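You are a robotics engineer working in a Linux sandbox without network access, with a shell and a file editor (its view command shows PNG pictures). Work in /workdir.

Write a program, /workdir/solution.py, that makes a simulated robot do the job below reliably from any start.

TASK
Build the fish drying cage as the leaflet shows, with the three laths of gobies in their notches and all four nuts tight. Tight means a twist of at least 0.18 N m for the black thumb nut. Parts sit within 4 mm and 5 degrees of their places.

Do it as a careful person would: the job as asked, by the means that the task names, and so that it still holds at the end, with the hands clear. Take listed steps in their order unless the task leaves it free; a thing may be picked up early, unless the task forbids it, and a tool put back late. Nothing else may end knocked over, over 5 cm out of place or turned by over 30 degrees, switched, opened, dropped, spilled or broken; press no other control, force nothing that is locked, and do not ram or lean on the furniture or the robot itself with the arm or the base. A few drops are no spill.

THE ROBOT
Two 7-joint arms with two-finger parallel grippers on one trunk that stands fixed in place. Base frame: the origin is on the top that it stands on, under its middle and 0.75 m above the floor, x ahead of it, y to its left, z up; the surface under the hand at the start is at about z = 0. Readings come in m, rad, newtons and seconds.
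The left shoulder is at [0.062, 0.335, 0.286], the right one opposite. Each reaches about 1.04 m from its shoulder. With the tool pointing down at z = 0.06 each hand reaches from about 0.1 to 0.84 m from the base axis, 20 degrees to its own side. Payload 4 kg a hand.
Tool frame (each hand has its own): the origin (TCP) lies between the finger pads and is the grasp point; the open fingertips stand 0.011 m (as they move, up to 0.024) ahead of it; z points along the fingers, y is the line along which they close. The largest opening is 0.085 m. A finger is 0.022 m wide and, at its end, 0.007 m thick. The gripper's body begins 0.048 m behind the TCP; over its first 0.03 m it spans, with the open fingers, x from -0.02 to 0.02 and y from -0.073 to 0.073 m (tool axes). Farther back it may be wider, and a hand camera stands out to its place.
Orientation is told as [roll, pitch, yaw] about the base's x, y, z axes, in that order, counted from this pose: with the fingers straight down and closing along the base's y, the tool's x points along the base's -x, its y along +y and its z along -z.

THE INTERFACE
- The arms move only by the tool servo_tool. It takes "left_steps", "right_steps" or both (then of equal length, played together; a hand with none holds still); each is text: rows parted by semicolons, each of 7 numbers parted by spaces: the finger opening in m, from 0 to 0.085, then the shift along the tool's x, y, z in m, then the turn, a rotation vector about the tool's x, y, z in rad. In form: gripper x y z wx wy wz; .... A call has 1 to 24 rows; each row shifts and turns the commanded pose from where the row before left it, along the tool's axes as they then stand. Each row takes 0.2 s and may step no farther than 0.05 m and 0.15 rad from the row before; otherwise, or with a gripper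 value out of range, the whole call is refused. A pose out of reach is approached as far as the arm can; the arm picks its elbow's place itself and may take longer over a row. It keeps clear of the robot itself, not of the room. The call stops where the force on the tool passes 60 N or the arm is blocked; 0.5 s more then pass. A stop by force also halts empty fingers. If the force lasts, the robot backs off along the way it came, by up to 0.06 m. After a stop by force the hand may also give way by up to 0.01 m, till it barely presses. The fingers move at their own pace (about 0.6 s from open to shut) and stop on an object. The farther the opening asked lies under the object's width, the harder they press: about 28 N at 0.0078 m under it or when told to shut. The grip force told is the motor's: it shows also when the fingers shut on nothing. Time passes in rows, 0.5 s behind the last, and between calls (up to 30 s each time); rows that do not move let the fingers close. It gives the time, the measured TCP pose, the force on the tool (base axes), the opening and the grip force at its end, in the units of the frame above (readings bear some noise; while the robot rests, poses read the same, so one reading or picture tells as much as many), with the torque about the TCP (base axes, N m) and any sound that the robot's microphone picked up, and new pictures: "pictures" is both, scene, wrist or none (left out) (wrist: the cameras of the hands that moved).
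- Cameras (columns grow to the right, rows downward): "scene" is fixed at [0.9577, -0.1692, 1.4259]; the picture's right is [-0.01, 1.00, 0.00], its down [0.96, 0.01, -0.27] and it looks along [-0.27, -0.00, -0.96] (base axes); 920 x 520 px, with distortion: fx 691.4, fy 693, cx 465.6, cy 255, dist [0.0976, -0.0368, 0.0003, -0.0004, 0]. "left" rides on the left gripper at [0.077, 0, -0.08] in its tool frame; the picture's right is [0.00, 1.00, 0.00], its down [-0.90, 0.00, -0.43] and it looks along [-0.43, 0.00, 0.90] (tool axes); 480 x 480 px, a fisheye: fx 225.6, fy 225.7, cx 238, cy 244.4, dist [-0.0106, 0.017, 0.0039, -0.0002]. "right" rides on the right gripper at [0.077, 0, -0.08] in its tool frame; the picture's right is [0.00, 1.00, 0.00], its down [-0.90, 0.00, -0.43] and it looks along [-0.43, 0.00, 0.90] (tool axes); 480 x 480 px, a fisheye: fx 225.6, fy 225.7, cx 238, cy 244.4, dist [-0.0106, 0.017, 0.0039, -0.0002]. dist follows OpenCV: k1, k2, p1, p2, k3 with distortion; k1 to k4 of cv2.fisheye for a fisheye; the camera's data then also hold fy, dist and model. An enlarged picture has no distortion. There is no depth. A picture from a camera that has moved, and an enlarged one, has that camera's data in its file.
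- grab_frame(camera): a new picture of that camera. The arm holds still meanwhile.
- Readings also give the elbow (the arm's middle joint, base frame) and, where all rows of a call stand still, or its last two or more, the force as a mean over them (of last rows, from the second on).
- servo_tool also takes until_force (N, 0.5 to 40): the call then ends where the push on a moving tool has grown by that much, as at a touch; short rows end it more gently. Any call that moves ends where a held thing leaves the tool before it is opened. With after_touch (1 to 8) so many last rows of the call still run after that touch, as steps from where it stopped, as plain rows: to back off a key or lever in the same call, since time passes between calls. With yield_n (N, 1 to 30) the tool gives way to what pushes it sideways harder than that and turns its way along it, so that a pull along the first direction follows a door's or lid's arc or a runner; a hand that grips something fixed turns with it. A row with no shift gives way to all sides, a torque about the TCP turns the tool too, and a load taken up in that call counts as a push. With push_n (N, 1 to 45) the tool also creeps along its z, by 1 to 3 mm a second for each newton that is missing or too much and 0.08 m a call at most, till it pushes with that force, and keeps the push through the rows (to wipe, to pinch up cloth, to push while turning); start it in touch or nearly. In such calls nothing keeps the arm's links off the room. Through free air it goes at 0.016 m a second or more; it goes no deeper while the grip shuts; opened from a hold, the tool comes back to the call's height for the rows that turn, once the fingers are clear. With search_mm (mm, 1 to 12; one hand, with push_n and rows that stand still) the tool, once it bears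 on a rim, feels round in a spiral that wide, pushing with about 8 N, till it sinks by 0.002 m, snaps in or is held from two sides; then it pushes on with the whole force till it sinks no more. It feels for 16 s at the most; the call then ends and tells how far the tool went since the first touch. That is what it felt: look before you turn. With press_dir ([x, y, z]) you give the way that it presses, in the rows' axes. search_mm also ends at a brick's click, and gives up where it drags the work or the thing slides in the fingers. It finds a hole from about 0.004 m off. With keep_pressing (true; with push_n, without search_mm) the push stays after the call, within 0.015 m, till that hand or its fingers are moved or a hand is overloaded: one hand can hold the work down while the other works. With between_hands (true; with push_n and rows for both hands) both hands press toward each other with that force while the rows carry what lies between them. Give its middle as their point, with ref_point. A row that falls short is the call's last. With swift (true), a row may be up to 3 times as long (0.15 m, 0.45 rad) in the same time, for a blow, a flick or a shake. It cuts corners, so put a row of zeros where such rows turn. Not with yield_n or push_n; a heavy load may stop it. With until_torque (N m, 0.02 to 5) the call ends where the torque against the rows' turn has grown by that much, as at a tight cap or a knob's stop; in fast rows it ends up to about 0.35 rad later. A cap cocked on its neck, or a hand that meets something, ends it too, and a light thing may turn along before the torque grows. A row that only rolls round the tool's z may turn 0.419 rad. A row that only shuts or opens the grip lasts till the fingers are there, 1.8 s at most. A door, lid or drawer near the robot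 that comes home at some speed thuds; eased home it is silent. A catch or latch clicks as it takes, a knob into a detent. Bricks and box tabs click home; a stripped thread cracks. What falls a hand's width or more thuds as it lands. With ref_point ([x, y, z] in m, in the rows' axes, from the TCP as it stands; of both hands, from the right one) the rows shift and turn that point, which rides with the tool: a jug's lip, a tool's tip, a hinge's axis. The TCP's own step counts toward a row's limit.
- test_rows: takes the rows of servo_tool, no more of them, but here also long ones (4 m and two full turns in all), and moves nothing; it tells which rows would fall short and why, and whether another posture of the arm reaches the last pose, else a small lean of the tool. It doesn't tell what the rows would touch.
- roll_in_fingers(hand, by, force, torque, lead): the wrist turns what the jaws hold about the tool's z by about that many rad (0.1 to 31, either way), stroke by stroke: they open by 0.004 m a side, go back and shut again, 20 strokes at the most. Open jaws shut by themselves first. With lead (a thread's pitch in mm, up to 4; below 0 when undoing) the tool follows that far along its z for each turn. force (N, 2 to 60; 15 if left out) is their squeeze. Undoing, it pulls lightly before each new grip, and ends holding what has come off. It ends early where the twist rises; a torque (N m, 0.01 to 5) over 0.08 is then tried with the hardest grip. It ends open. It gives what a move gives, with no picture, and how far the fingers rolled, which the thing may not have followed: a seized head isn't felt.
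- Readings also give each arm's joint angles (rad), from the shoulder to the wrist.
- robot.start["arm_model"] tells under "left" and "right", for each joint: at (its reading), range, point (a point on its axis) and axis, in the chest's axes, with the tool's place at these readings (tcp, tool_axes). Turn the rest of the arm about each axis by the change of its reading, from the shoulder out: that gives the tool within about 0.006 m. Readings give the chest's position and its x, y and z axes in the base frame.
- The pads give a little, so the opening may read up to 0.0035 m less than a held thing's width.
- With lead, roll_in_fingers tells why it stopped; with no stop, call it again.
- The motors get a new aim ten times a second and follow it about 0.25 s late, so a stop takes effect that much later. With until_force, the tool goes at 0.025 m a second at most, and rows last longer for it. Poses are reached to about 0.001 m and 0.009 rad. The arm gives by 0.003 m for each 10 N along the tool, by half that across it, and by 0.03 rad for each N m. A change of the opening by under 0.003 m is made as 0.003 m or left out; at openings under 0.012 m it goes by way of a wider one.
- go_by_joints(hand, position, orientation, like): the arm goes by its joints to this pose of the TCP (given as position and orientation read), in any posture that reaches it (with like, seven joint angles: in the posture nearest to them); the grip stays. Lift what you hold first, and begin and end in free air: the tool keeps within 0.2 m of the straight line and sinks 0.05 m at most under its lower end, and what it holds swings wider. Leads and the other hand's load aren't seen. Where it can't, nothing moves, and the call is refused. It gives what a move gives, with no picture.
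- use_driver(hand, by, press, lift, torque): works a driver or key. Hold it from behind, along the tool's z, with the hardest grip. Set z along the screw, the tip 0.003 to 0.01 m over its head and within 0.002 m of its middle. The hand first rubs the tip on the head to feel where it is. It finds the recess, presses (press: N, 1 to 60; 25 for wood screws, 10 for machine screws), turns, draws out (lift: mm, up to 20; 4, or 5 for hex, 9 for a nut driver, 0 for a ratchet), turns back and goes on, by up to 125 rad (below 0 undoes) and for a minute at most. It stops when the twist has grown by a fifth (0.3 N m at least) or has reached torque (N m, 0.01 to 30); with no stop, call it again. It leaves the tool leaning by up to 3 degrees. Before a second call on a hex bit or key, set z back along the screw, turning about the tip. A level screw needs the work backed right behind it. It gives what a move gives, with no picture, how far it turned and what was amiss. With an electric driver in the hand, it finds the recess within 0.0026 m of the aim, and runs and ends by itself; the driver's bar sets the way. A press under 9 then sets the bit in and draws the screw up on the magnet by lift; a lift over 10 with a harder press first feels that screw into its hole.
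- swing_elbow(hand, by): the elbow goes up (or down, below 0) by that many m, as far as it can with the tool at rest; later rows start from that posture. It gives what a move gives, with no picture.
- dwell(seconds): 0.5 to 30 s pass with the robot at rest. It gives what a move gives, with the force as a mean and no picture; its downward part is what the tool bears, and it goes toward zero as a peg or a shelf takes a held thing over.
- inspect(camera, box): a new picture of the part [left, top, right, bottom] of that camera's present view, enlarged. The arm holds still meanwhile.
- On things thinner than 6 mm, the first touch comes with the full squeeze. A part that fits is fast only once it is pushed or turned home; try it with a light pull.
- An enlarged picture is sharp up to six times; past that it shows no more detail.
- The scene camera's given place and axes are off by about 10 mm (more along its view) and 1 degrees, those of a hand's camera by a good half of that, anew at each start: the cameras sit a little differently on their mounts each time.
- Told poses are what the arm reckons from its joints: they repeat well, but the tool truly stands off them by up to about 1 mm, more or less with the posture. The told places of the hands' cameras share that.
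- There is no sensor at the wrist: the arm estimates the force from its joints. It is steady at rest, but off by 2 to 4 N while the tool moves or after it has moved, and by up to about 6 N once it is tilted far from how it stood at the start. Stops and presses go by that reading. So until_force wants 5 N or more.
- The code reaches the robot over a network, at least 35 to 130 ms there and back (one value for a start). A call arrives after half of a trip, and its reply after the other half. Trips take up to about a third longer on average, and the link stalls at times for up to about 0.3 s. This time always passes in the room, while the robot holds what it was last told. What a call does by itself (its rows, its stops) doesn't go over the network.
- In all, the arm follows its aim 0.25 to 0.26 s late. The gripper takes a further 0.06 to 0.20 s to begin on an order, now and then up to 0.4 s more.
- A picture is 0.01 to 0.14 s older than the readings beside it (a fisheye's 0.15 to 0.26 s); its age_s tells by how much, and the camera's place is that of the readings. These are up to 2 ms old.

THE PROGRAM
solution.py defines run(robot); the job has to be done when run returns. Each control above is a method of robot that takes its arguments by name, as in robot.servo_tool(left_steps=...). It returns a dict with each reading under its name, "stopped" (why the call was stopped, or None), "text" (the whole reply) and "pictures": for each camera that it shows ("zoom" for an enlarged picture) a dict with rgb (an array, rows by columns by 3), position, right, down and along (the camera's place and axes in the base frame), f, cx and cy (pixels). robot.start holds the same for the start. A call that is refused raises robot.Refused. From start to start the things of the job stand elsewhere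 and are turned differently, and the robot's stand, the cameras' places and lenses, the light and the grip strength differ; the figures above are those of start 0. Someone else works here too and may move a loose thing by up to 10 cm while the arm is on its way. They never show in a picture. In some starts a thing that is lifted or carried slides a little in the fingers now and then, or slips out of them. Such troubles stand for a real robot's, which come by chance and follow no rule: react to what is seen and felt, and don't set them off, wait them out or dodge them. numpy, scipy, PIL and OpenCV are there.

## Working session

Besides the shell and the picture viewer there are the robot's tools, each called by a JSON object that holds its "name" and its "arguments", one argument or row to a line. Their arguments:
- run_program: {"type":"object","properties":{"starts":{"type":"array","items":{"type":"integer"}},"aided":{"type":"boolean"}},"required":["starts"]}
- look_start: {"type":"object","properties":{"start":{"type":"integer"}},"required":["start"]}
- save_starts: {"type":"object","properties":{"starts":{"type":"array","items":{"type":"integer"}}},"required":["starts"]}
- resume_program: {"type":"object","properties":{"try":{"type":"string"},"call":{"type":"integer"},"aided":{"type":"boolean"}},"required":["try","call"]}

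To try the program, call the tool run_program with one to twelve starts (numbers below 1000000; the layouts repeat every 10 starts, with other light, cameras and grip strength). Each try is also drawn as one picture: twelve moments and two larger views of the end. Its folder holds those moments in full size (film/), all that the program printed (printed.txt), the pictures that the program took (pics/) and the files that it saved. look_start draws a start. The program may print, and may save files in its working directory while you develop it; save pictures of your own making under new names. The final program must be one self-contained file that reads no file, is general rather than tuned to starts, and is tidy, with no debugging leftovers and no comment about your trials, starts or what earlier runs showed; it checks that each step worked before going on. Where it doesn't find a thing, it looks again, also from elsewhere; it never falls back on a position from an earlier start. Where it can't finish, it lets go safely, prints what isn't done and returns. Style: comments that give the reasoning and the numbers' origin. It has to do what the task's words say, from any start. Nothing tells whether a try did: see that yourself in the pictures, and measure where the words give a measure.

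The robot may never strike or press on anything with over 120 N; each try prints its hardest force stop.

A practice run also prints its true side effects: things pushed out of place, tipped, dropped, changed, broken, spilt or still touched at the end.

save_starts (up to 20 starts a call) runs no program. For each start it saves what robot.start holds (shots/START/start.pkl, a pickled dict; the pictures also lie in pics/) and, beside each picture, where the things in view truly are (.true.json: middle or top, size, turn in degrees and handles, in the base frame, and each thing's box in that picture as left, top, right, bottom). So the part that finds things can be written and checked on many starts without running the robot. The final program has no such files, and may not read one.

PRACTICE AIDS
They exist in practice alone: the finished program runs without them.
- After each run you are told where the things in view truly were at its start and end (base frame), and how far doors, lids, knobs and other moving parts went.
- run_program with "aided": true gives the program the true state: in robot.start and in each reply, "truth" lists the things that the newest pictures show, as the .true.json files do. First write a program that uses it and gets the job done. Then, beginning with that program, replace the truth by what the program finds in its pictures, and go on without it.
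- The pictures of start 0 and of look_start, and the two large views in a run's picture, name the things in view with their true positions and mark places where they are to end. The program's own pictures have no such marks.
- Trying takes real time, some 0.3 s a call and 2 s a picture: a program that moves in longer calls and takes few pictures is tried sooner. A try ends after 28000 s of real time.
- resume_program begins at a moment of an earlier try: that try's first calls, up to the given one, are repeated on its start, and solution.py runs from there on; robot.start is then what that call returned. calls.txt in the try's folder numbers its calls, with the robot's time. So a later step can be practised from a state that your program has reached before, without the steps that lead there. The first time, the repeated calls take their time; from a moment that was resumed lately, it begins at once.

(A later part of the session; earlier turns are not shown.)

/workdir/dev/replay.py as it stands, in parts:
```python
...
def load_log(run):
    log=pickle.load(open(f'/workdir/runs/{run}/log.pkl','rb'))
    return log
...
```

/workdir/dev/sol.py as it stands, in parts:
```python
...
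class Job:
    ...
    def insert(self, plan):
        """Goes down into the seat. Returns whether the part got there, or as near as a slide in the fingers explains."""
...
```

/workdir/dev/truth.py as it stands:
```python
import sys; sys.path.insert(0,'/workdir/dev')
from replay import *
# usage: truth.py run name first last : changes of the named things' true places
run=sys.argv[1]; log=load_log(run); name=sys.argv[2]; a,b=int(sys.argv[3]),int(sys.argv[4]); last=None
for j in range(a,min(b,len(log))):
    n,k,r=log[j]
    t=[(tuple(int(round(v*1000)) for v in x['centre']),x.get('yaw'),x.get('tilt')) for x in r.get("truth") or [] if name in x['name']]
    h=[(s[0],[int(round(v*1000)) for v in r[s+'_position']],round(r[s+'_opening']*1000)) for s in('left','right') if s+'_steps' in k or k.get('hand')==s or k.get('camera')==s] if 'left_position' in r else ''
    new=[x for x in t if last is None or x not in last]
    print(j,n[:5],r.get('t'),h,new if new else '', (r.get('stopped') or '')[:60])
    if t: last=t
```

{"name": "run_program", "arguments": {
  "starts": [20,22,23,26,27,29,31,32],
  "aided": true
}}

```text
start 20: the program ran to its end; ended at 949 s after 716 calls; force stops 0; side effects: cage nut1 is still touched; cage lath3 does not stay where it was left; picture: runs/015_start20/film.png
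truly, at the start (base frame, m): grooved post middle [0.608, -0.28, 0.076], turned 90.0 degrees; grooved post middle [0.608, -0.21, 0.076], turned 180.0 degrees; grooved post middle [0.608, -0.14, 0.076], turned 90.0 degrees; grooved post middle [0.608, -0.07, 0.076], turned 180.0 degrees; long gauze panel middle [0.423, -0.465, 0.074], turned 90.0 degrees; long gauze panel middle [0.498, -0.465, 0.074], turned 90.0 degrees; short gauze panel middle [0.572, -0.445, 0.075], turned 90.0 degrees; short gauze panel middle [0.647, -0.445, 0.075], turned 90.0 degrees; lath of gobies middle [0.675, 0.11, 0.07], turned 180.0 degrees; lath of gobies middle [0.63, 0.11, 0.07], turned 180.0 degrees; lath of gobies middle [0.585, 0.11, 0.07], turned 180.0 degrees; cage roof middle [0.46, 0.11, 0.025], turned 90.0 degrees; black thumb nut middle [0.67, -0.28, 0.016], turned 90.0 degrees; black thumb nut middle [0.67, -0.21, 0.016], turned 90.0 degrees; black thumb nut middle [0.67, -0.14, 0.016], turned 90.0 degrees; black thumb nut middle [0.67, -0.07, 0.016], turned 90.0 degrees
truly, at the end (base frame, m): grooved post middle [0.503, -0.156, 0.145], turned 62.0 degrees; grooved post middle [0.593, 0.016, 0.096], turned 150.0 degrees; grooved post middle [0.389, -0.095, 0.151], turned -28.0 degrees; grooved post middle [0.479, 0.077, 0.102], turned -118.0 degrees; long gauze panel middle [0.434, -0.01, 0.126], turned -117.0 degrees; long gauze panel middle [0.548, -0.071, 0.12], turned -118.0 degrees; short gauze panel middle [0.536, 0.047, 0.098], turned 152.0 degrees; short gauze panel middle [0.447, -0.125, 0.147], turned 152.0 degrees; lath of gobies middle [0.469, -0.082, 0.148], turned 63.0 degrees; lath of gobies middle [0.495, -0.034, 0.135], turned -118.0 degrees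; lath of gobies middle [0.52, 0.014, 0.121], turned -118.0 degrees; cage roof middle [0.505, -0.022, 0.205], turned 62.0 degrees; black thumb nut middle [0.402, -0.078, 0.233], turned 91.0 degrees; black thumb nut middle [0.67, -0.21, 0.016], turned 90.0 degrees; black thumb nut middle [0.67, -0.14, 0.016], turned 90.0 degrees; black thumb nut middle [0.67, -0.07, 0.016], turned 90.0 degrees
<run_path>.Trouble: the base is not where it was
real s 1849 cpu 123 {'servo_tool': 891, 'go_by_joints': 9, 'grab_frame': 241, 'inspect': 181, 'roll_in_fingers': 370} calls 717

start 22: the program ran to its end; ended at 1371 s after 709 calls; force stops 0; side effects: cage nut3 is still touched; cage lath2 does not stay where it was left; picture: runs/015_start22/film.png
truly, at the start (base frame, m): grooved post middle [0.608, -0.08, 0.076], turned 90.0 degrees; grooved post middle [0.608, -0.01, 0.076], turned 180.0 degrees; grooved post middle [0.608, 0.06, 0.076], turned 90.0 degrees; grooved post middle [0.608, 0.13, 0.076], turned 180.0 degrees; long gauze panel middle [0.424, -0.265, 0.074], turned 90.0 degrees; long gauze panel middle [0.499, -0.265, 0.074], turned 90.0 degrees; short gauze panel middle [0.572, -0.245, 0.075], turned 90.0 degrees; short gauze panel middle [0.647, -0.245, 0.075], turned 90.0 degrees; lath of gobies middle [0.675, 0.31, 0.07], turned 180.0 degrees; lath of gobies middle [0.63, 0.31, 0.07], turned 180.0 degrees; lath of gobies middle [0.585, 0.31, 0.07], turned 180.0 degrees; cage roof middle [0.46, 0.31, 0.025], turned 90.0 degrees; black thumb nut middle [0.67, -0.08, 0.016], turned 90.0 degrees; black thumb nut middle [0.67, -0.01, 0.016], turned 90.0 degrees; black thumb nut middle [0.67, 0.06, 0.016], turned 90.0 degrees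; black thumb nut middle [0.67, 0.13, 0.016], turned 90.0 degrees
truly, at the end (base frame, m): grooved post middle [0.548, -0.053, 0.113], turned 89.0 degrees; grooved post middle [0.419, -0.048, 0.097], turned -1.0 degrees; grooved post middle [0.55, 0.143, 0.153], turned 178.0 degrees; long gauze panel middle [0.419, 0.05, 0.116], turned 89.0 degrees; long gauze panel middle [0.549, 0.045, 0.132], turned 89.0 degrees; short gauze panel middle [0.484, -0.05, 0.104], turned -2.0 degrees; lath of gobies middle [0.482, -0.011, 0.125], turned -91.0 degrees; lath of gobies middle [0.483, 0.095, 0.147], turned -91.0 degrees; cage roof middle [0.473, 0.032, 0.207], turned 89.0 degrees; black thumb nut middle [0.537, -0.069, 0.195], turned 106.0 degrees; black thumb nut middle [0.67, -0.01, 0.016], turned 90.0 degrees; black thumb nut middle [0.539, 0.127, 0.235], turned 64.0 degrees; cage floor middle [0.484, 0.048, 0.126], turned 89.0 degrees; fish board middle [0.535, 0.025, 0.058], turned 90.0 degrees; scrap tray middle [0.565, -0.645, 0.014], turned 90.0 degrees; fish drying cage leaflet middle [0.236, 0.261, 0.133], turned 85.0 degrees
<run_path>.Trouble: the base is not where it was
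real s 2440 cpu 115 {'servo_tool': 884, 'go_by_joints': 12, 'grab_frame': 271, 'inspect': 169, 'roll_in_fingers': 953} calls 710

start 23: the program ran to its end; ended at 422 s after 341 calls; force stops 0; side effects: none; picture: runs/015_start23/film.png
truly, at the start (base frame, m): grooved post middle [0.608, -0.28, 0.076], turned 90.0 degrees; grooved post middle [0.608, -0.21, 0.076], turned 180.0 degrees; grooved post middle [0.608, -0.14, 0.076], turned 90.0 degrees; grooved post middle [0.608, -0.07, 0.076], turned 180.0 degrees; long gauze panel middle [0.423, -0.465, 0.074], turned 90.0 degrees; long gauze panel middle [0.498, -0.465, 0.074], turned 90.0 degrees; short gauze panel middle [0.572, -0.445, 0.075], turned 90.0 degrees; short gauze panel middle [0.647, -0.445, 0.075], turned 90.0 degrees; lath of gobies middle [0.675, 0.11, 0.07], turned 180.0 degrees; lath of gobies middle [0.63, 0.11, 0.07], turned 180.0 degrees; lath of gobies middle [0.585, 0.11, 0.07], turned 180.0 degrees; cage roof middle [0.46, 0.11, 0.025], turned 90.0 degrees; black thumb nut middle [0.67, -0.28, 0.016], turned 90.0 degrees; black thumb nut middle [0.67, -0.21, 0.016], turned 90.0 degrees; black thumb nut middle [0.67, -0.14, 0.016], turned 90.0 degrees; black thumb nut middle [0.67, -0.07, 0.016], turned 90.0 degrees
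truly, at the end (base frame, m): grooved post middle [0.538, -0.275, 0.096], turned 90.0 degrees; grooved post middle [0.539, -0.076, 0.096], turned 180.0 degrees; grooved post middle [0.409, -0.275, 0.096], turned -2.0 degrees; grooved post middle [0.408, -0.075, 0.096], turned -88.0 degrees; long gauze panel middle [0.409, -0.175, 0.095], turned -90.0 degrees; long gauze panel middle [0.503, -0.465, 0.074], turned 90.0 degrees; short gauze panel middle [0.473, -0.275, 0.095], turned -180.0 degrees; short gauze panel middle [0.472, -0.076, 0.095], turned 179.0 degrees; lath of gobies middle [0.675, 0.11, 0.07], turned 180.0 degrees; lath of gobies middle [0.63, 0.11, 0.07], turned 180.0 degrees; lath of gobies middle [0.585, 0.11, 0.07], turned 180.0 degrees; cage roof middle [0.46, 0.11, 0.025], turned 90.0 degrees; black thumb nut middle [0.67, -0.28, 0.016], turned 90.0 degrees; black thumb nut middle [0.67, -0.21, 0.016], turned 90.0 degrees; black thumb nut middle [0.67, -0.14, 0.016], turned 90.0 degrees; black thumb nut middle [0.67, -0.07, 0.016], turned 90.0 degrees
<run_path>.Trouble: the long panel is not where it was
real s 809 cpu 58 {'servo_tool': 479, 'go_by_joints': 9, 'grab_frame': 131, 'inspect': 97} calls 342

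start 26: the program ran to its end; ended at 1342 s after 693 calls; force stops 0; side effects: cage nut3 is still touched; picture: runs/015_start26/film.png
truly, at the start (base frame, m): grooved post middle [0.608, -0.08, 0.076], turned 90.0 degrees; grooved post middle [0.608, -0.01, 0.076], turned 180.0 degrees; grooved post middle [0.608, 0.06, 0.076], turned 90.0 degrees; grooved post middle [0.608, 0.13, 0.076], turned 180.0 degrees; long gauze panel middle [0.424, -0.265, 0.074], turned 90.0 degrees; long gauze panel middle [0.499, -0.265, 0.074], turned 90.0 degrees; short gauze panel middle [0.572, -0.245, 0.075], turned 90.0 degrees; short gauze panel middle [0.647, -0.245, 0.075], turned 90.0 degrees; lath of gobies middle [0.675, 0.31, 0.07], turned 180.0 degrees; lath of gobies middle [0.63, 0.31, 0.07], turned 180.0 degrees; lath of gobies middle [0.585, 0.31, 0.07], turned 180.0 degrees; cage roof middle [0.46, 0.31, 0.025], turned 90.0 degrees; black thumb nut middle [0.67, -0.08, 0.016], turned 90.0 degrees; black thumb nut middle [0.67, -0.01, 0.016], turned 90.0 degrees; black thumb nut middle [0.67, 0.06, 0.016], turned 90.0 degrees; black thumb nut middle [0.67, 0.13, 0.016], turned 90.0 degrees
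truly, at the end (base frame, m): grooved post middle [0.543, -0.052, 0.113], turned 89.0 degrees; grooved post middle [0.414, -0.048, 0.097], turned -2.0 degrees; grooved post middle [0.546, 0.144, 0.152], turned 176.0 degrees; long gauze panel middle [0.416, 0.05, 0.116], turned 89.0 degrees; long gauze panel middle [0.544, 0.045, 0.131], turned 89.0 degrees; short gauze panel middle [0.479, -0.05, 0.104], turned -2.0 degrees; lath of gobies middle [0.478, -0.012, 0.125], turned -91.0 degrees; lath of gobies middle [0.478, 0.096, 0.146], turned -91.0 degrees; lath of gobies middle [0.478, 0.042, 0.136], turned -91.0 degrees; cage roof middle [0.469, 0.032, 0.206], turned 89.0 degrees; black thumb nut middle [0.403, -0.063, 0.179], turned 63.0 degrees; black thumb nut middle [0.67, -0.01, 0.016], turned 90.0 degrees; black thumb nut middle [0.536, 0.127, 0.234], turned 64.0 degrees; black thumb nut middle [0.407, 0.133, 0.218], turned 26.0 degrees; cage floor middle [0.48, 0.048, 0.126], turned 89.0 degrees; fish board middle [0.535, 0.025, 0.058], turned 90.0 degrees
<run_path>.Trouble: the base is not where it was
real s 2334 cpu 120 {'servo_tool': 809, 'go_by_joints': 9, 'grab_frame': 243, 'inspect': 165, 'roll_in_fingers': 951} calls 694

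start 27: the program ran to its end; ended at 559 s after 485 calls; force stops 0; side effects: none; picture: runs/015_start27/film.png
truly, at the start (base frame, m): grooved post middle [0.608, -0.08, 0.076], turned 90.0 degrees; grooved post middle [0.608, -0.01, 0.076], turned 180.0 degrees; grooved post middle [0.608, 0.06, 0.076], turned 90.0 degrees; grooved post middle [0.608, 0.13, 0.076], turned 180.0 degrees; long gauze panel middle [0.424, -0.265, 0.074], turned 90.0 degrees; long gauze panel middle [0.499, -0.265, 0.074], turned 90.0 degrees; short gauze panel middle [0.572, -0.245, 0.075], turned 90.0 degrees; short gauze panel middle [0.647, -0.245, 0.075], turned 90.0 degrees; lath of gobies middle [0.675, 0.31, 0.07], turned 180.0 degrees; lath of gobies middle [0.63, 0.31, 0.07], turned 180.0 degrees; lath of gobies middle [0.585, 0.31, 0.07], turned 180.0 degrees; cage roof middle [0.46, 0.31, 0.025], turned 90.0 degrees; black thumb nut middle [0.67, -0.08, 0.016], turned 90.0 degrees; black thumb nut middle [0.67, -0.01, 0.016], turned 90.0 degrees; black thumb nut middle [0.67, 0.06, 0.016], turned 90.0 degrees; black thumb nut middle [0.67, 0.13, 0.016], turned 90.0 degrees
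truly, at the end (base frame, m): grooved post middle [0.54, -0.075, 0.096], turned 90.0 degrees; grooved post middle [0.407, 0.124, 0.096], turned -89.0 degrees; grooved post middle [0.411, -0.076, 0.096], turned -5.0 degrees; grooved post middle [0.537, 0.125, 0.096], turned -178.0 degrees; long gauze panel middle [0.539, 0.024, 0.095], turned 91.0 degrees; long gauze panel middle [0.41, 0.024, 0.095], turned 91.0 degrees; short gauze panel middle [0.475, -0.076, 0.095], turned 0.0 degrees; short gauze panel middle [0.472, 0.124, 0.095], turned 1.0 degrees; lath of gobies middle [0.675, 0.31, 0.07], turned -180.0 degrees; lath of gobies middle [0.63, 0.31, 0.07], turned -180.0 degrees; lath of gobies middle [0.585, 0.31, 0.07], turned -180.0 degrees; cage roof middle [0.46, 0.31, 0.025], turned 90.0 degrees; black thumb nut middle [0.67, -0.08, 0.016], turned 90.0 degrees; black thumb nut middle [0.67, -0.01, 0.016], turned 90.0 degrees; black thumb nut middle [0.67, 0.06, 0.016], turned 90.0 degrees; black thumb nut middle [0.67, 0.13, 0.016], turned 90.0 degrees
<run_path>.Trouble: the post has been moved
real s 1071 cpu 72 {'servo_tool': 661, 'go_by_joints': 9, 'grab_frame': 189, 'inspect': 110} calls 486

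start 29: the program ran to its end; ended at 922 s after 900 calls; force stops 0; side effects: none; picture: runs/015_start29/film.png
truly, at the start (base frame, m): grooved post middle [0.608, -0.28, 0.076], turned 90.0 degrees; grooved post middle [0.608, -0.21, 0.076], turned 180.0 degrees; grooved post middle [0.608, -0.14, 0.076], turned 90.0 degrees; grooved post middle [0.608, -0.07, 0.076], turned 180.0 degrees; long gauze panel middle [0.424, -0.465, 0.074], turned 90.0 degrees; long gauze panel middle [0.499, -0.465, 0.074], turned 90.0 degrees; short gauze panel middle [0.572, -0.445, 0.075], turned 90.0 degrees; short gauze panel middle [0.647, -0.445, 0.075], turned 90.0 degrees; lath of gobies middle [0.675, 0.11, 0.07], turned 180.0 degrees; lath of gobies middle [0.63, 0.11, 0.07], turned 180.0 degrees; lath of gobies middle [0.585, 0.11, 0.07], turned 180.0 degrees; cage roof middle [0.46, 0.11, 0.025], turned 90.0 degrees; black thumb nut middle [0.67, -0.28, 0.016], turned 90.0 degrees; black thumb nut middle [0.67, -0.21, 0.016], turned 90.0 degrees; black thumb nut middle [0.67, -0.14, 0.016], turned 90.0 degrees; black thumb nut middle [0.67, -0.07, 0.016], turned 90.0 degrees
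truly, at the end (base frame, m): grooved post middle [0.539, -0.275, 0.096], turned 90.0 degrees; grooved post middle [0.409, -0.075, 0.096], turned -89.0 degrees; grooved post middle [0.408, -0.274, 0.096], turned -1.0 degrees; grooved post middle [0.539, -0.075, 0.096], turned -180.0 degrees; long gauze panel middle [0.539, -0.175, 0.095], turned -90.0 degrees; long gauze panel middle [0.409, -0.174, 0.095], turned -90.0 degrees; short gauze panel middle [0.474, -0.074, 0.095], turned -180.0 degrees; short gauze panel middle [0.473, -0.275, 0.095], turned 180.0 degrees; lath of gobies middle [0.474, -0.175, 0.107], turned -90.0 degrees; lath of gobies middle [0.473, -0.23, 0.107], turned 89.0 degrees; lath of gobies middle [0.475, -0.12, 0.107], turned -90.0 degrees; cage roof middle [0.474, -0.175, 0.18], turned 90.0 degrees; black thumb nut middle [0.67, -0.28, 0.016], turned 90.0 degrees; black thumb nut middle [0.67, -0.21, 0.016], turned 90.0 degrees; black thumb nut middle [0.67, -0.14, 0.016], turned 90.0 degrees; black thumb nut middle [0.67, -0.07, 0.016], turned 90.0 degrees
<run_path>.Trouble: no hand can bring a nut to its place
real s 1700 cpu 153 {'servo_tool': 975, 'go_by_joints': 8, 'grab_frame': 298, 'inspect': 226} calls 901

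start 31: the program ran to its end; ended at 396 s after 331 calls; force stops 0; side effects: none; picture: runs/015_start31/film.png
truly, at the start (base frame, m): grooved post middle [0.608, -0.08, 0.076], turned 90.0 degrees; grooved post middle [0.608, -0.01, 0.076], turned 180.0 degrees; grooved post middle [0.608, 0.06, 0.076], turned 90.0 degrees; grooved post middle [0.608, 0.13, 0.076], turned 180.0 degrees; long gauze panel middle [0.424, -0.265, 0.074], turned 90.0 degrees; long gauze panel middle [0.499, -0.265, 0.074], turned 90.0 degrees; short gauze panel middle [0.572, -0.245, 0.075], turned 90.0 degrees; short gauze panel middle [0.647, -0.245, 0.075], turned 90.0 degrees; lath of gobies middle [0.675, 0.31, 0.07], turned 180.0 degrees; lath of gobies middle [0.63, 0.31, 0.07], turned 180.0 degrees; lath of gobies middle [0.585, 0.31, 0.07], turned 180.0 degrees; cage roof middle [0.46, 0.31, 0.025], turned 90.0 degrees; black thumb nut middle [0.67, -0.08, 0.016], turned 90.0 degrees; black thumb nut middle [0.67, -0.01, 0.016], turned 90.0 degrees; black thumb nut middle [0.67, 0.06, 0.016], turned 90.0 degrees; black thumb nut middle [0.67, 0.13, 0.016], turned 90.0 degrees
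truly, at the end (base frame, m): grooved post middle [0.537, -0.075, 0.096], turned 90.0 degrees; grooved post middle [0.407, 0.125, 0.096], turned -90.0 degrees; grooved post middle [0.408, -0.075, 0.096], turned -1.0 degrees; grooved post middle [0.538, 0.125, 0.096], turned 180.0 degrees; long gauze panel middle [0.408, 0.026, 0.095], turned 90.0 degrees; long gauze panel middle [0.499, -0.265, 0.074], turned 90.0 degrees; short gauze panel middle [0.472, 0.125, 0.095], turned 0.0 degrees; short gauze panel middle [0.473, -0.075, 0.095], turned 1.0 degrees; lath of gobies middle [0.675, 0.31, 0.07], turned 180.0 degrees; lath of gobies middle [0.63, 0.31, 0.07], turned 180.0 degrees; lath of gobies middle [0.585, 0.31, 0.07], turned 180.0 degrees; cage roof middle [0.46, 0.31, 0.025], turned 90.0 degrees; black thumb nut middle [0.67, -0.08, 0.016], turned 90.0 degrees; black thumb nut middle [0.67, -0.01, 0.016], turned 90.0 degrees; black thumb nut middle [0.67, 0.06, 0.016], turned 90.0 degrees; black thumb nut middle [0.67, 0.13, 0.016], turned 90.0 degrees
<run_path>.Trouble: the long panel slipped out of the right hand
real s 744 cpu 61 {'servo_tool': 441, 'go_by_joints': 9, 'grab_frame': 116, 'inspect': 79} calls 332

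start 32: the program ran to its end; ended at 692 s after 613 calls; force stops 0; side effects: none; picture: runs/015_start32/film.png
truly, at the start (base frame, m): grooved post middle [0.608, -0.08, 0.076], turned 90.0 degrees; grooved post middle [0.608, -0.01, 0.076], turned 180.0 degrees; grooved post middle [0.608, 0.06, 0.076], turned 90.0 degrees; grooved post middle [0.608, 0.13, 0.076], turned 180.0 degrees; long gauze panel middle [0.424, -0.265, 0.074], turned 90.0 degrees; long gauze panel middle [0.499, -0.265, 0.074], turned 90.0 degrees; short gauze panel middle [0.572, -0.245, 0.075], turned 90.0 degrees; short gauze panel middle [0.647, -0.245, 0.075], turned 90.0 degrees; lath of gobies middle [0.675, 0.31, 0.07], turned 180.0 degrees; lath of gobies middle [0.63, 0.31, 0.07], turned 180.0 degrees; lath of gobies middle [0.585, 0.31, 0.07], turned 180.0 degrees; cage roof middle [0.46, 0.31, 0.025], turned 90.0 degrees; black thumb nut middle [0.67, -0.08, 0.016], turned 90.0 degrees; black thumb nut middle [0.67, -0.01, 0.016], turned 90.0 degrees; black thumb nut middle [0.67, 0.06, 0.016], turned 90.0 degrees; black thumb nut middle [0.67, 0.13, 0.016], turned 90.0 degrees
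truly, at the end (base frame, m): grooved post middle [0.538, -0.075, 0.096], turned 91.0 degrees; grooved post middle [0.407, -0.075, 0.096], turned 0.0 degrees; grooved post middle [0.537, 0.125, 0.096], turned -180.0 degrees; long gauze panel middle [0.407, 0.025, 0.095], turned 90.0 degrees; long gauze panel middle [0.537, 0.024, 0.095], turned 90.0 degrees; short gauze panel middle [0.473, 0.125, 0.095], turned 0.0 degrees; short gauze panel middle [0.472, -0.075, 0.095], turned 0.0 degrees; lath of gobies middle [0.471, 0.025, 0.107], turned -90.0 degrees; lath of gobies middle [0.472, -0.032, 0.107], turned -90.0 degrees; cage roof middle [0.474, 0.024, 0.18], turned 90.0 degrees; black thumb nut middle [0.67, -0.08, 0.016], turned 90.0 degrees; black thumb nut middle [0.67, -0.01, 0.016], turned 90.0 degrees; black thumb nut middle [0.67, 0.06, 0.016], turned 90.0 degrees; black thumb nut middle [0.669, 0.129, 0.016], turned 64.0 degrees; fish board middle [0.535, 0.025, 0.058], turned 90.0 degrees; cage floor middle [0.473, 0.025, 0.097], turned 90.0 degrees
<run_path>.Trouble: the nut slipped out of the left hand
real s 1259 cpu 103 {'servo_tool': 751, 'go_by_joints': 8, 'grab_frame': 218, 'inspect': 139} calls 614
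```

```bash
cd /workdir; python3 - <<'EOF'
import sys; sys.path.insert(0,'/workdir/dev')
from replay import *
for run in ('015_start26','015_start20'):
    log=load_log(run)
    idx=[i for i,l in enumerate(log) if l[0]=='roll_in_fingers']
    print(run)
    for i in list(range(idx[-1]-1,idx[-1]+6))+([idx[2],idx[2]+1,idx[2]+2,idx[2]+3] if len(idx)>4 else []):
        n,k,r=log[i]
        if 'left_position' not in r: continue
        h=log[idx[-1]][1]['hand'] if i>idx[-1]-2 else log[idx[2]][1]['hand']
        print(i,n,str({a:b for a,b in k.items()})[:100],r['t'],np.round(r[h+'_position'],4),np.round(r[h+'_orientation'],2),r[h+'_opening'],r[h+'_gripper_force'],np.round(r[h+'_force'],1),np.round(r[h+'_joint angles'],2), r.get('stopped'))
EOF
```

```text
015_start26
669 roll_in_fingers {'hand': 'left', 'by': 31, 'torque': 0.3, 'lead': 1.0} 1272.4 [0.5363 0.1251 0.1998] [ 0.   -0.02 -0.79] 0.0412 0.1 [-1.7 -0.7 -1. ] [-0.1   0.77 -0.96  1.4   0.64  1.28  3.04] None
670 roll_in_fingers {'hand': 'left', 'by': 31, 'torque': 0.3, 'lead': 1.0} 1321.5 [0.5365 0.1244 0.1984] [-0.02  0.01  1.92] 0.0408 0.0 [-1.2 -0.9  0.4] [ 0.23  0.59 -0.29  1.42  0.18  1.13  0.67] the twist at the wrist rose to the torque asked for
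671 servo_tool {'left_steps': '0.046000 0.000000 0.000000 0.000000 0.000000 0.000000 0.000000'} 1322.5 [0.5365 0.1244 0.1984] [-0.02  0.01  1.92] 0.046 0.1 [-1.1 -0.8  0.4] [ 0.23  0.59 -0.29  1.42  0.18  1.13  0.67] None
672 servo_tool {'left_steps': '0.046000 0.000000 0.000000 0.000000 0.000000 0.000000 0.000000'} 1323.3 [0.5365 0.1244 0.1983] [-0.02  0.01  1.92] 0.046 0.0 [-1.  -1.   0.4] [ 0.23  0.59 -0.29  1.42  0.18  1.13  0.67] None
673 servo_tool {'left_steps': '0.046000 0.000325 -0.000400 -0.024995 0.000000 0.000000 0.000000; 0.046000 0.000325  1324.3 [0.5358 0.1245 0.2493] [-0.02  0.01  1.92] 0.046 0.0 [-0.1 -0.8 -1. ] [ 0.23  0.55 -0.3   1.33  0.16  1.26  0.68] None
674 servo_tool {'left_steps': '0.046000 0.000021 -0.000026 -0.001600 0.000000 0.000000 0.000000; 0.046000 -0.000140 1326.7 [0.5357 0.1263 0.2577] [-0.    0.    2.37] 0.046 0.0 [ 0.8 -0.6 -0.3] [ 0.29  0.54 -0.19  1.3   0.1   1.31  0.29] None
566 roll_in_fingers {'hand': 'left', 'by': 31, 'torque': 0.3, 'lead': 1.0} 851.5 [0.4079 0.1248 0.1998] [ 0.02 -0.02 -0.15] 0.0416 0.1 [0.3 0.  0.8] [-0.2   0.61 -1.16  1.8   0.64  1.15  2.13] the twist at the wrist rose to the torque asked for
567 servo_tool {'left_steps': '0.046000 0.000000 0.000000 0.000000 0.000000 0.000000 0.000000'} 852.5 [0.4079 0.1248 0.1998] [ 0.02 -0.02 -0.15] 0.0464 0.1 [ 0.1 -0.1  0.9] [-0.2   0.61 -1.16  1.8   0.64  1.15  2.13] None
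568 servo_tool {'left_steps': '0.046000 0.000000 0.000000 0.000000 0.000000 0.000000 0.000000'} 853.3 [0.4079 0.1248 0.1998] [ 0.02 -0.02 -0.15] 0.0464 0.1 [ 0.2 -0.1  0.9] [-0.2   0.61 -1.16  1.8   0.64  1.15  2.13] None
569 servo_tool {'left_steps': '0.046000 -0.000475 0.000400 -0.024992 0.000000 0.000000 0.000000; 0.046000 -0.000475 854.5 [0.4072 0.1245 0.2501] [ 0.01 -0.02 -0.15] 0.0464 0.1 [ 0.6 -1.6 -1.4] [-0.24  0.55 -1.22  1.7   0.56  1.28  2.2 ] None
015_start20
691 roll_in_fingers {'hand': 'right', 'by': 31, 'torque': 0.3, 'lead': 1.0} 880.5 [ 0.4078 -0.2757  0.1981] [-0.01 -0.01  0.34] 0.042 0.1 [0.9 1.  0.6] [ 0.52  0.24  0.45  1.99 -0.13  0.93 -2.82] None
692 roll_in_fingers {'hand': 'right', 'by': 31, 'torque': 0.3, 'lead': 1.0} 923.4 [ 0.4067 -0.2749  0.1972] [-0.   -0.02  0.34] 0.042 0.1 [-0.3 -0.7 -0.2] [ 1.15  0.52  1.42  2.02 -0.58  1.1  -2.27] the twist at the wrist rose to the torque asked for
693 servo_tool {'right_steps': '0.046000 0.000000 0.000000 0.000000 0.000000 0.000000 0.000000'} 924.8 [ 0.4067 -0.2749  0.1972] [-0.   -0.02  0.34] 0.0464 0.1 [-0.2 -0.8 -0.2] [ 1.15  0.52  1.42  2.02 -0.58  1.1  -2.27] None
694 servo_tool {'right_steps': '0.046000 0.000000 0.000000 0.000000 0.000000 0.000000 0.000000'} 925.5 [ 0.4067 -0.2749  0.1972] [-0.   -0.02  0.34] 0.0464 0.0 [-0.2 -0.8  0. ] [ 1.15  0.52  1.42  2.02 -0.58  1.1  -2.27] None
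695 servo_tool {'right_steps': '0.046000 -0.000400 -0.000100 -0.024997 0.000000 0.000000 0.000000; 0.046000 -0.0004 926.5 [ 0.4066 -0.2747  0.2472] [-0.   -0.02  0.34] 0.046 0.0 [ 0.2 -1.6  0.1] [ 1.25  0.45  1.53  1.92 -0.49  1.23 -2.36] None
696 servo_tool {'right_steps': '0.046000 -0.000045 -0.000011 -0.002800 0.000000 0.000000 0.000000; 0.046000 -0.0000 932.0 [ 0.4081 -0.2754  0.2561] [ 0.   -0.    3.14] 0.046 0.0 [-0.3 -1.4 -0.7] [ 0.82  0.2   0.8   1.87 -0.15  1.14  0.03] None
697 servo_tool {'right_steps': '0.046000 0.000000 0.000000 0.000000 0.000000 0.000000 0.000000'} 932.7 [ 0.4081 -0.2755  0.2559] [ 0.   -0.    3.14] 0.046 0.0 [-0.3 -1.4 -0.7] [ 0.82  0.2   0.8   1.87 -0.15  1.14  0.03] None
```

```bash
cd /workdir && grep -v "^      " runs/015_start26/notes.txt | grep -v "miss" | tail -24 | head -14 | cut -c1-250; python3 dev/truth.py 015_start26 nut 674 694 | cut -c1-200; python3 - <<'EOF'
import sys; sys.path.insert(0,'/workdir/dev')
from replay import *
log=load_log('015_start26')
for i in range(674,694):
    n,k,r=log[i]
    if n=='servo_tool': print(i,[kk for kk in k], np.round(r['left_orientation'],2), np.round(r['left_force'],1), r['left_opening'], np.round(r['left_joint angles'],2))
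EOF
```

```text
   there 0.79 71 [-0.4 -1.1  0.4]
   opening 27.6 38.3 [-0.8 -1.2  1.3]
#689    held share 0.79 [ 0.4  0.  -0.2  0.   2.5  0. ] -> [ 1.3  0.  -0.1 -0.1  2.6  0. ]
   refit 0.61 0.75 [ 0.8 -0.   0.2  0.2  0.6 -0. ] [-0.7 -0.1  3.5  0.9  0.1 -0. ]
   base 0.28 [473.4  28.1  27.3] 1564
Traceback (most recent call last):
  File "solution.py", line 1379, in run
    try: fn(L)
  File "solution.py", line 1422, in <lambda>
    run=_wrap(lambda robot: Job(robot).build())
  File "solution.py", line 1342, in build
    self.fill([seat for seat in seats if not seat.plan])
    ~~~~~~~~~^^^^^^^^^^^^^^^^^^^^^^^^^^^^^^^^^^^^^^^^^^^
  File "solution.py", line 1323, in fill
674 servo 1326.7 [('l', [536, 126, 258], 46)] [((407, -75, 180), 64.0, 0), ((670, -10, 16), 90.0, 0), ((537, 125, 180), 65.0, 0), ((407, 125, 180), 29.0, 0)] 
675 grab_ None   
676 inspe None   
677 servo 1328.7 [('l', [451, 153, 257], 46)]  
678 grab_ None   
679 inspe None   
680 servo 1332.7 [('l', [536, 126, 251], 46)]  
681 grab_ None   
682 inspe None   
683 servo 1333.9 [('l', [536, 125, 236], 46)]  
684 servo 1336.4 [('l', [536, 125, 201], 46)]  
685 grab_ None   
686 servo 1337.8 [('l', [536, 125, 201], 28)]  
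687 servo 1338.5 [('l', [536, 125, 201], 28)]  
688 grab_ None   
689 inspe None   
690 servo 1340.3 [('l', [536, 125, 237], 28)] [((404, -69, 180), 63.0, 8), ((537, 126, 213), 64.0, 8), ((408, 129, 203), 27.0, 8)] 
691 servo 1341.9 [('l', [535, 126, 258], 28)] [((403, -63, 179), 63.0, 13), ((536, 127, 234), 64.0, 13), ((407, 133, 218), 26.0, 13)] 
692 grab_ None   
693 inspe None   
674 ['left_steps'] [-0.    0.    2.37] [ 0.8 -0.6 -0.3] 0.046 [ 0.29  0.54 -0.19  1.3   0.1   1.31  0.29]
677 ['left_steps'] [-0.    0.    2.36] [ 1.3 -1.6  0.6] 0.046 [ 0.27  0.34 -0.21  1.62  0.08  1.19  0.28]
680 ['left_steps'] [-0.   -0.    2.37] [-0.1 -0.6  0. ] 0.046 [ 0.29  0.55 -0.19  1.3   0.11  1.3   0.29]
683 ['left_steps'] [-0.   -0.    2.37] [-0.4 -0.5  0.8] 0.046 [ 0.29  0.56 -0.19  1.33  0.11  1.26  0.29]
684 ['left_steps', 'until_force'] [-0.   -0.    2.37] [-0.4 -1.1  0.4] 0.046 [ 0.29  0.59 -0.19  1.4   0.12  1.16  0.28]
686 ['left_steps'] [ 0.   -0.    2.37] [-0.5 -1.3  0.6] 0.0276 [ 0.29  0.59 -0.19  1.4   0.12  1.16  0.28]
687 ['left_steps'] [ 0.   -0.    2.37] [-0.8 -1.2  1.3] 0.0276 [ 0.29  0.59 -0.19  1.4   0.12  1.16  0.28]
690 ['left_steps'] [-0.01 -0.    2.37] [  0.   -2.7 -12.5] 0.028 [ 0.3   0.56 -0.19  1.34  0.12  1.25  0.28]
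691 ['left_steps'] [-0.01 -0.    2.37] [  0.3  -1.3 -12.6] 0.0284 [ 0.3   0.54 -0.19  1.3   0.11  1.31  0.28]
```

View /workdir/runs/015_start26/film.png

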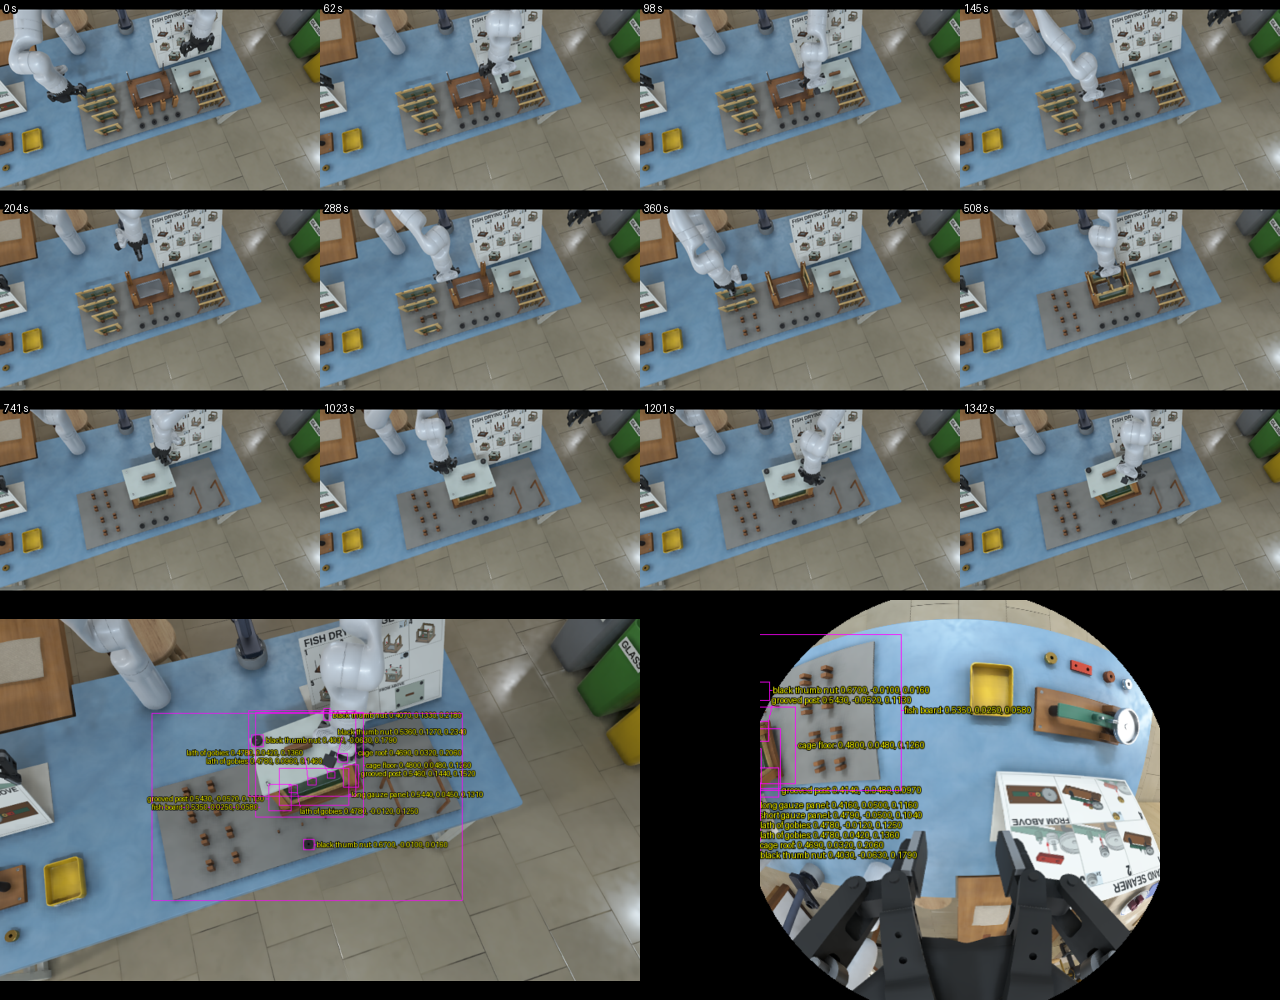

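```bash
cd /workdir && for s in 20 22 26 29 27; do echo "== $s"; grep -B1 "placed nut\|NOT SEATED\|placed roof" runs/015_start$s/notes.txt | grep -v "^--" | cut -c1-150 | sed 's/  */ /g' | head -16; done; echo; for s in 23 27; do echo "== $s"; grep -v "^      \|miss" runs/015_start$s/notes.txt | grep -B9 Traceback | sed 's/  */ /g' | cut -c1-150; done
```

```text
== 20
 refit 0.97 0.97 [ 1.4 -0.1 2.7 -4.8 -0.4 -1.7] [ 1.4 -0.1 2.7 -4.9 -0.5 -1.8]
#550 placed roof share 0.97 [ 1.4 -0.1 2.7 -4.8 -0.4 -1.7]
NOT SEATED
 refit 0.97 0.97 [-0.6 -1.3 2.6 -4.8 1.6 0.9] [-0.6 -1.3 2.7 -4.8 1.3 0.9]
#588 placed roof share 0.97 [-0.6 -1.3 2.6 -4.8 1.6 0.9]
NOT SEATED
 refit 0.97 0.97 [-0.1 -0.6 2.6 -4.6 1.3 -0.9] [-0.1 -0.6 2.6 -4.6 1.2 -0.9]
#624 placed roof share 0.97 [-0.1 -0.6 2.6 -4.6 1.3 -0.9]
NOT SEATED
 refit 0.97 0.97 [ 0.7 0.2 2.3 -4.7 -0.5 -0. ] [ 0.7 0.2 2.3 -4.7 -0.5 -0. ]
#666 placed roof share 0.97 [ 0.7 0.2 2.3 -4.7 -0.5 -0. ]
 refit 0.87 0.87 [ 0.1 -0.1 2.6 0. -0.1 0. ] [ 0.1 -0.1 2.7 0. -0. 0. ]
#702 placed nut share 0.87 [ 0.1 -0.1 2.6 0. -0.1 0. ]
NOT SEATED
== 22
 refit 0.98 0.98 [-0.1 0. 1.4 -1.1 -1.7 -3.8] [-0.1 0. 1.4 -1.4 -1.7 -3.8]
#561 placed roof share 0.98 [-0.1 0. 1.4 -1.1 -1.7 -3.8]
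 refit 0.88 0.87 [ 0. 0.1 2. 0.1 -0. 0. ] [ 0.1 0.1 2.1 0.1 -0.1 0. ]
#612 placed nut share 0.88 [ 0. 0.1 2. 0.1 -0. 0. ]
 refit 0.84 0.84 [0.3 0.1 1.8 0. 0. 0. ] [0.3 0.1 1.8 0. 0. 0. ]
#648 placed nut share 0.84 [0.3 0.1 1.8 0. 0. 0. ]
 refit 0.84 0.83 [ 0.2 -0.2 2.6 0. -0. 0. ] [ 0.2 -0.2 2.6 0. -0. 0. ]
#695 placed nut share 0.84 [ 0.2 -0.2 2.6 0. -0. 0. ]
NOT SEATED
== 26
 refit 0.92 0.92 [-0.2 0.9 1.7 2. -1.1 3. ] [-0.2 0.9 1.7 2.1 -1.1 3. ]
#527 placed roof share 0.92 [-0.2 0.9 1.7 2. -1.1 3. ]
 refit 0.82 0.83 [ 0.1 0.2 2. 0. -0. 0. ] [ 0.2 0.3 2.2 0. -0.1 0. ]
#576 placed nut share 0.82 [ 0.1 0.2 2. 0. -0. 0. ]
 refit 0.86 0.86 [-0. 0.2 2. 0. 0. 0. ] [0. 0.2 2. 0. 0.1 0. ]
#612 placed nut share 0.86 [-0. 0.2 2. 0. 0. 0. ]
 refit 0.87 0.87 [ 0.1 -0.3 3.3 0.1 -0. 0. ] [ 0.1 -0.3 3.4 0.1 -0. 0. ]
#679 placed nut share 0.87 [ 0.1 -0.3 3.3 0.1 -0. 0. ]
NOT SEATED
== 29
 refit 0.96 0.96 [ 0.5 0.8 4.8 -4.2 0.6 1.5] [ 0.5 0.8 4.8 -4.2 0.6 1.5]
#552 placed roof share 0.96 [ 0.5 0.8 4.8 -4.2 0.6 1.5]
NOT SEATED
 refit 0.96 0.96 [-1.3 -0.1 4.9 -4.3 1.8 1.3] [-1.3 -0.1 4.9 -4.2 1.7 1.2]
#588 placed roof share 0.96 [-1.3 -0.1 4.9 -4.3 1.8 1.3]
NOT SEATED
 refit 0.94 0.94 [ 1. -0.6 4.9 -4.3 1.4 4.2] [ 1. -0.6 4.9 -4.4 1.3 4.1]
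#624 placed roof share 0.94 [ 1. -0.6 4.9 -4.3 1.4 4.2]
NOT SEATED
 refit 0.95 0.95 [-1.1 0.4 4.8 -4.6 2. 3.2] [-1.1 0.4 4.8 -4.6 1.8 3.1]
#662 placed roof share 0.95 [-1.1 0.4 4.8 -4.6 2. 3.2]
NOT SEATED
 refit 0.96 0.96 [-0.9 0.6 5.3 -4.3 1.3 7.8] [-0.9 0.6 5.3 -4. 1.5 7.8]
#700 placed roof share 0.96 [-0.9 0.6 5.3 -4.3 1.3 7.8]
NOT SEATED
 refit 0.94 0.94 [-0.3 -0.8 4.8 -4.4 0.8 -6.2] [-0.3 -0.8 4.9 -4.3 0.6 -6.3]
== 27

== 23
 base 0.81 [ 473. -175. 27.1] 1575
#320 peck False [ 0.3 0. -7.9 3.9 -1. 2.3] [ 0.3 3.3 -1.7]
 call 327 servo_tool STOP stopped in row 21 (right hand): touch | t: 405.1
 home True [-0.3 0.7 1. 3.9 -1. 2.3] [ 2.1 0.5 -0.3]
 base 0.83 [ 473.1 -175.1 27.1] 1578
 refit 0.88 0.88 [-0. 1.2 0.8 5. -3.5 2.4] [-0.1 1.2 0.7 4.9 -3. 2.6]
#337 placed long panel share 0.88 [-0.3 1.5 0.8 4.9 -3.5 -1.2]
== state 337 t 411.8
#341 pick long panel right share 0.44 moved [-3.4 -3. -0.4 99.8 -2.4 -8.2] [ 498. -468.2 7.1]
Traceback (most recent call last):
== 27
 refit 0.92 0.92 [-1.4 -0.6 1. -4. 6.3 -1.3] [-1.4 -0.6 1. -4.1 6. -1.3]
#462 placed long panel share 0.92 [-1.4 0. 1. -4. 6.3 -1.6]
 base 0.87 [474.6 23.5 27.2] 1583
 refit 0.96 0.96 [0. 0.2 0.3 1.5 0.6 2. ] [0. 0.2 0.3 1.5 0.6 2. ]
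#470 placed post share 0.96 [-0.4 -0. 0.7 3.6 -0.4 1.1]
 base 0.75 [474.7 23. 27.1] 1576
 refit 0.94 0.94 [ -0.4 0.7 0.2 4.1 0.3 -104.5] [ -0.4 0.4 0.2 1.9 0.4 -103.4]
#479 placed post share 0.94 [ 0.7 1.5 0.6 6. -1.8 -102.2]
 there 0.34 140 [-1.1 -1.1 -1. ]
Traceback (most recent call last):
```

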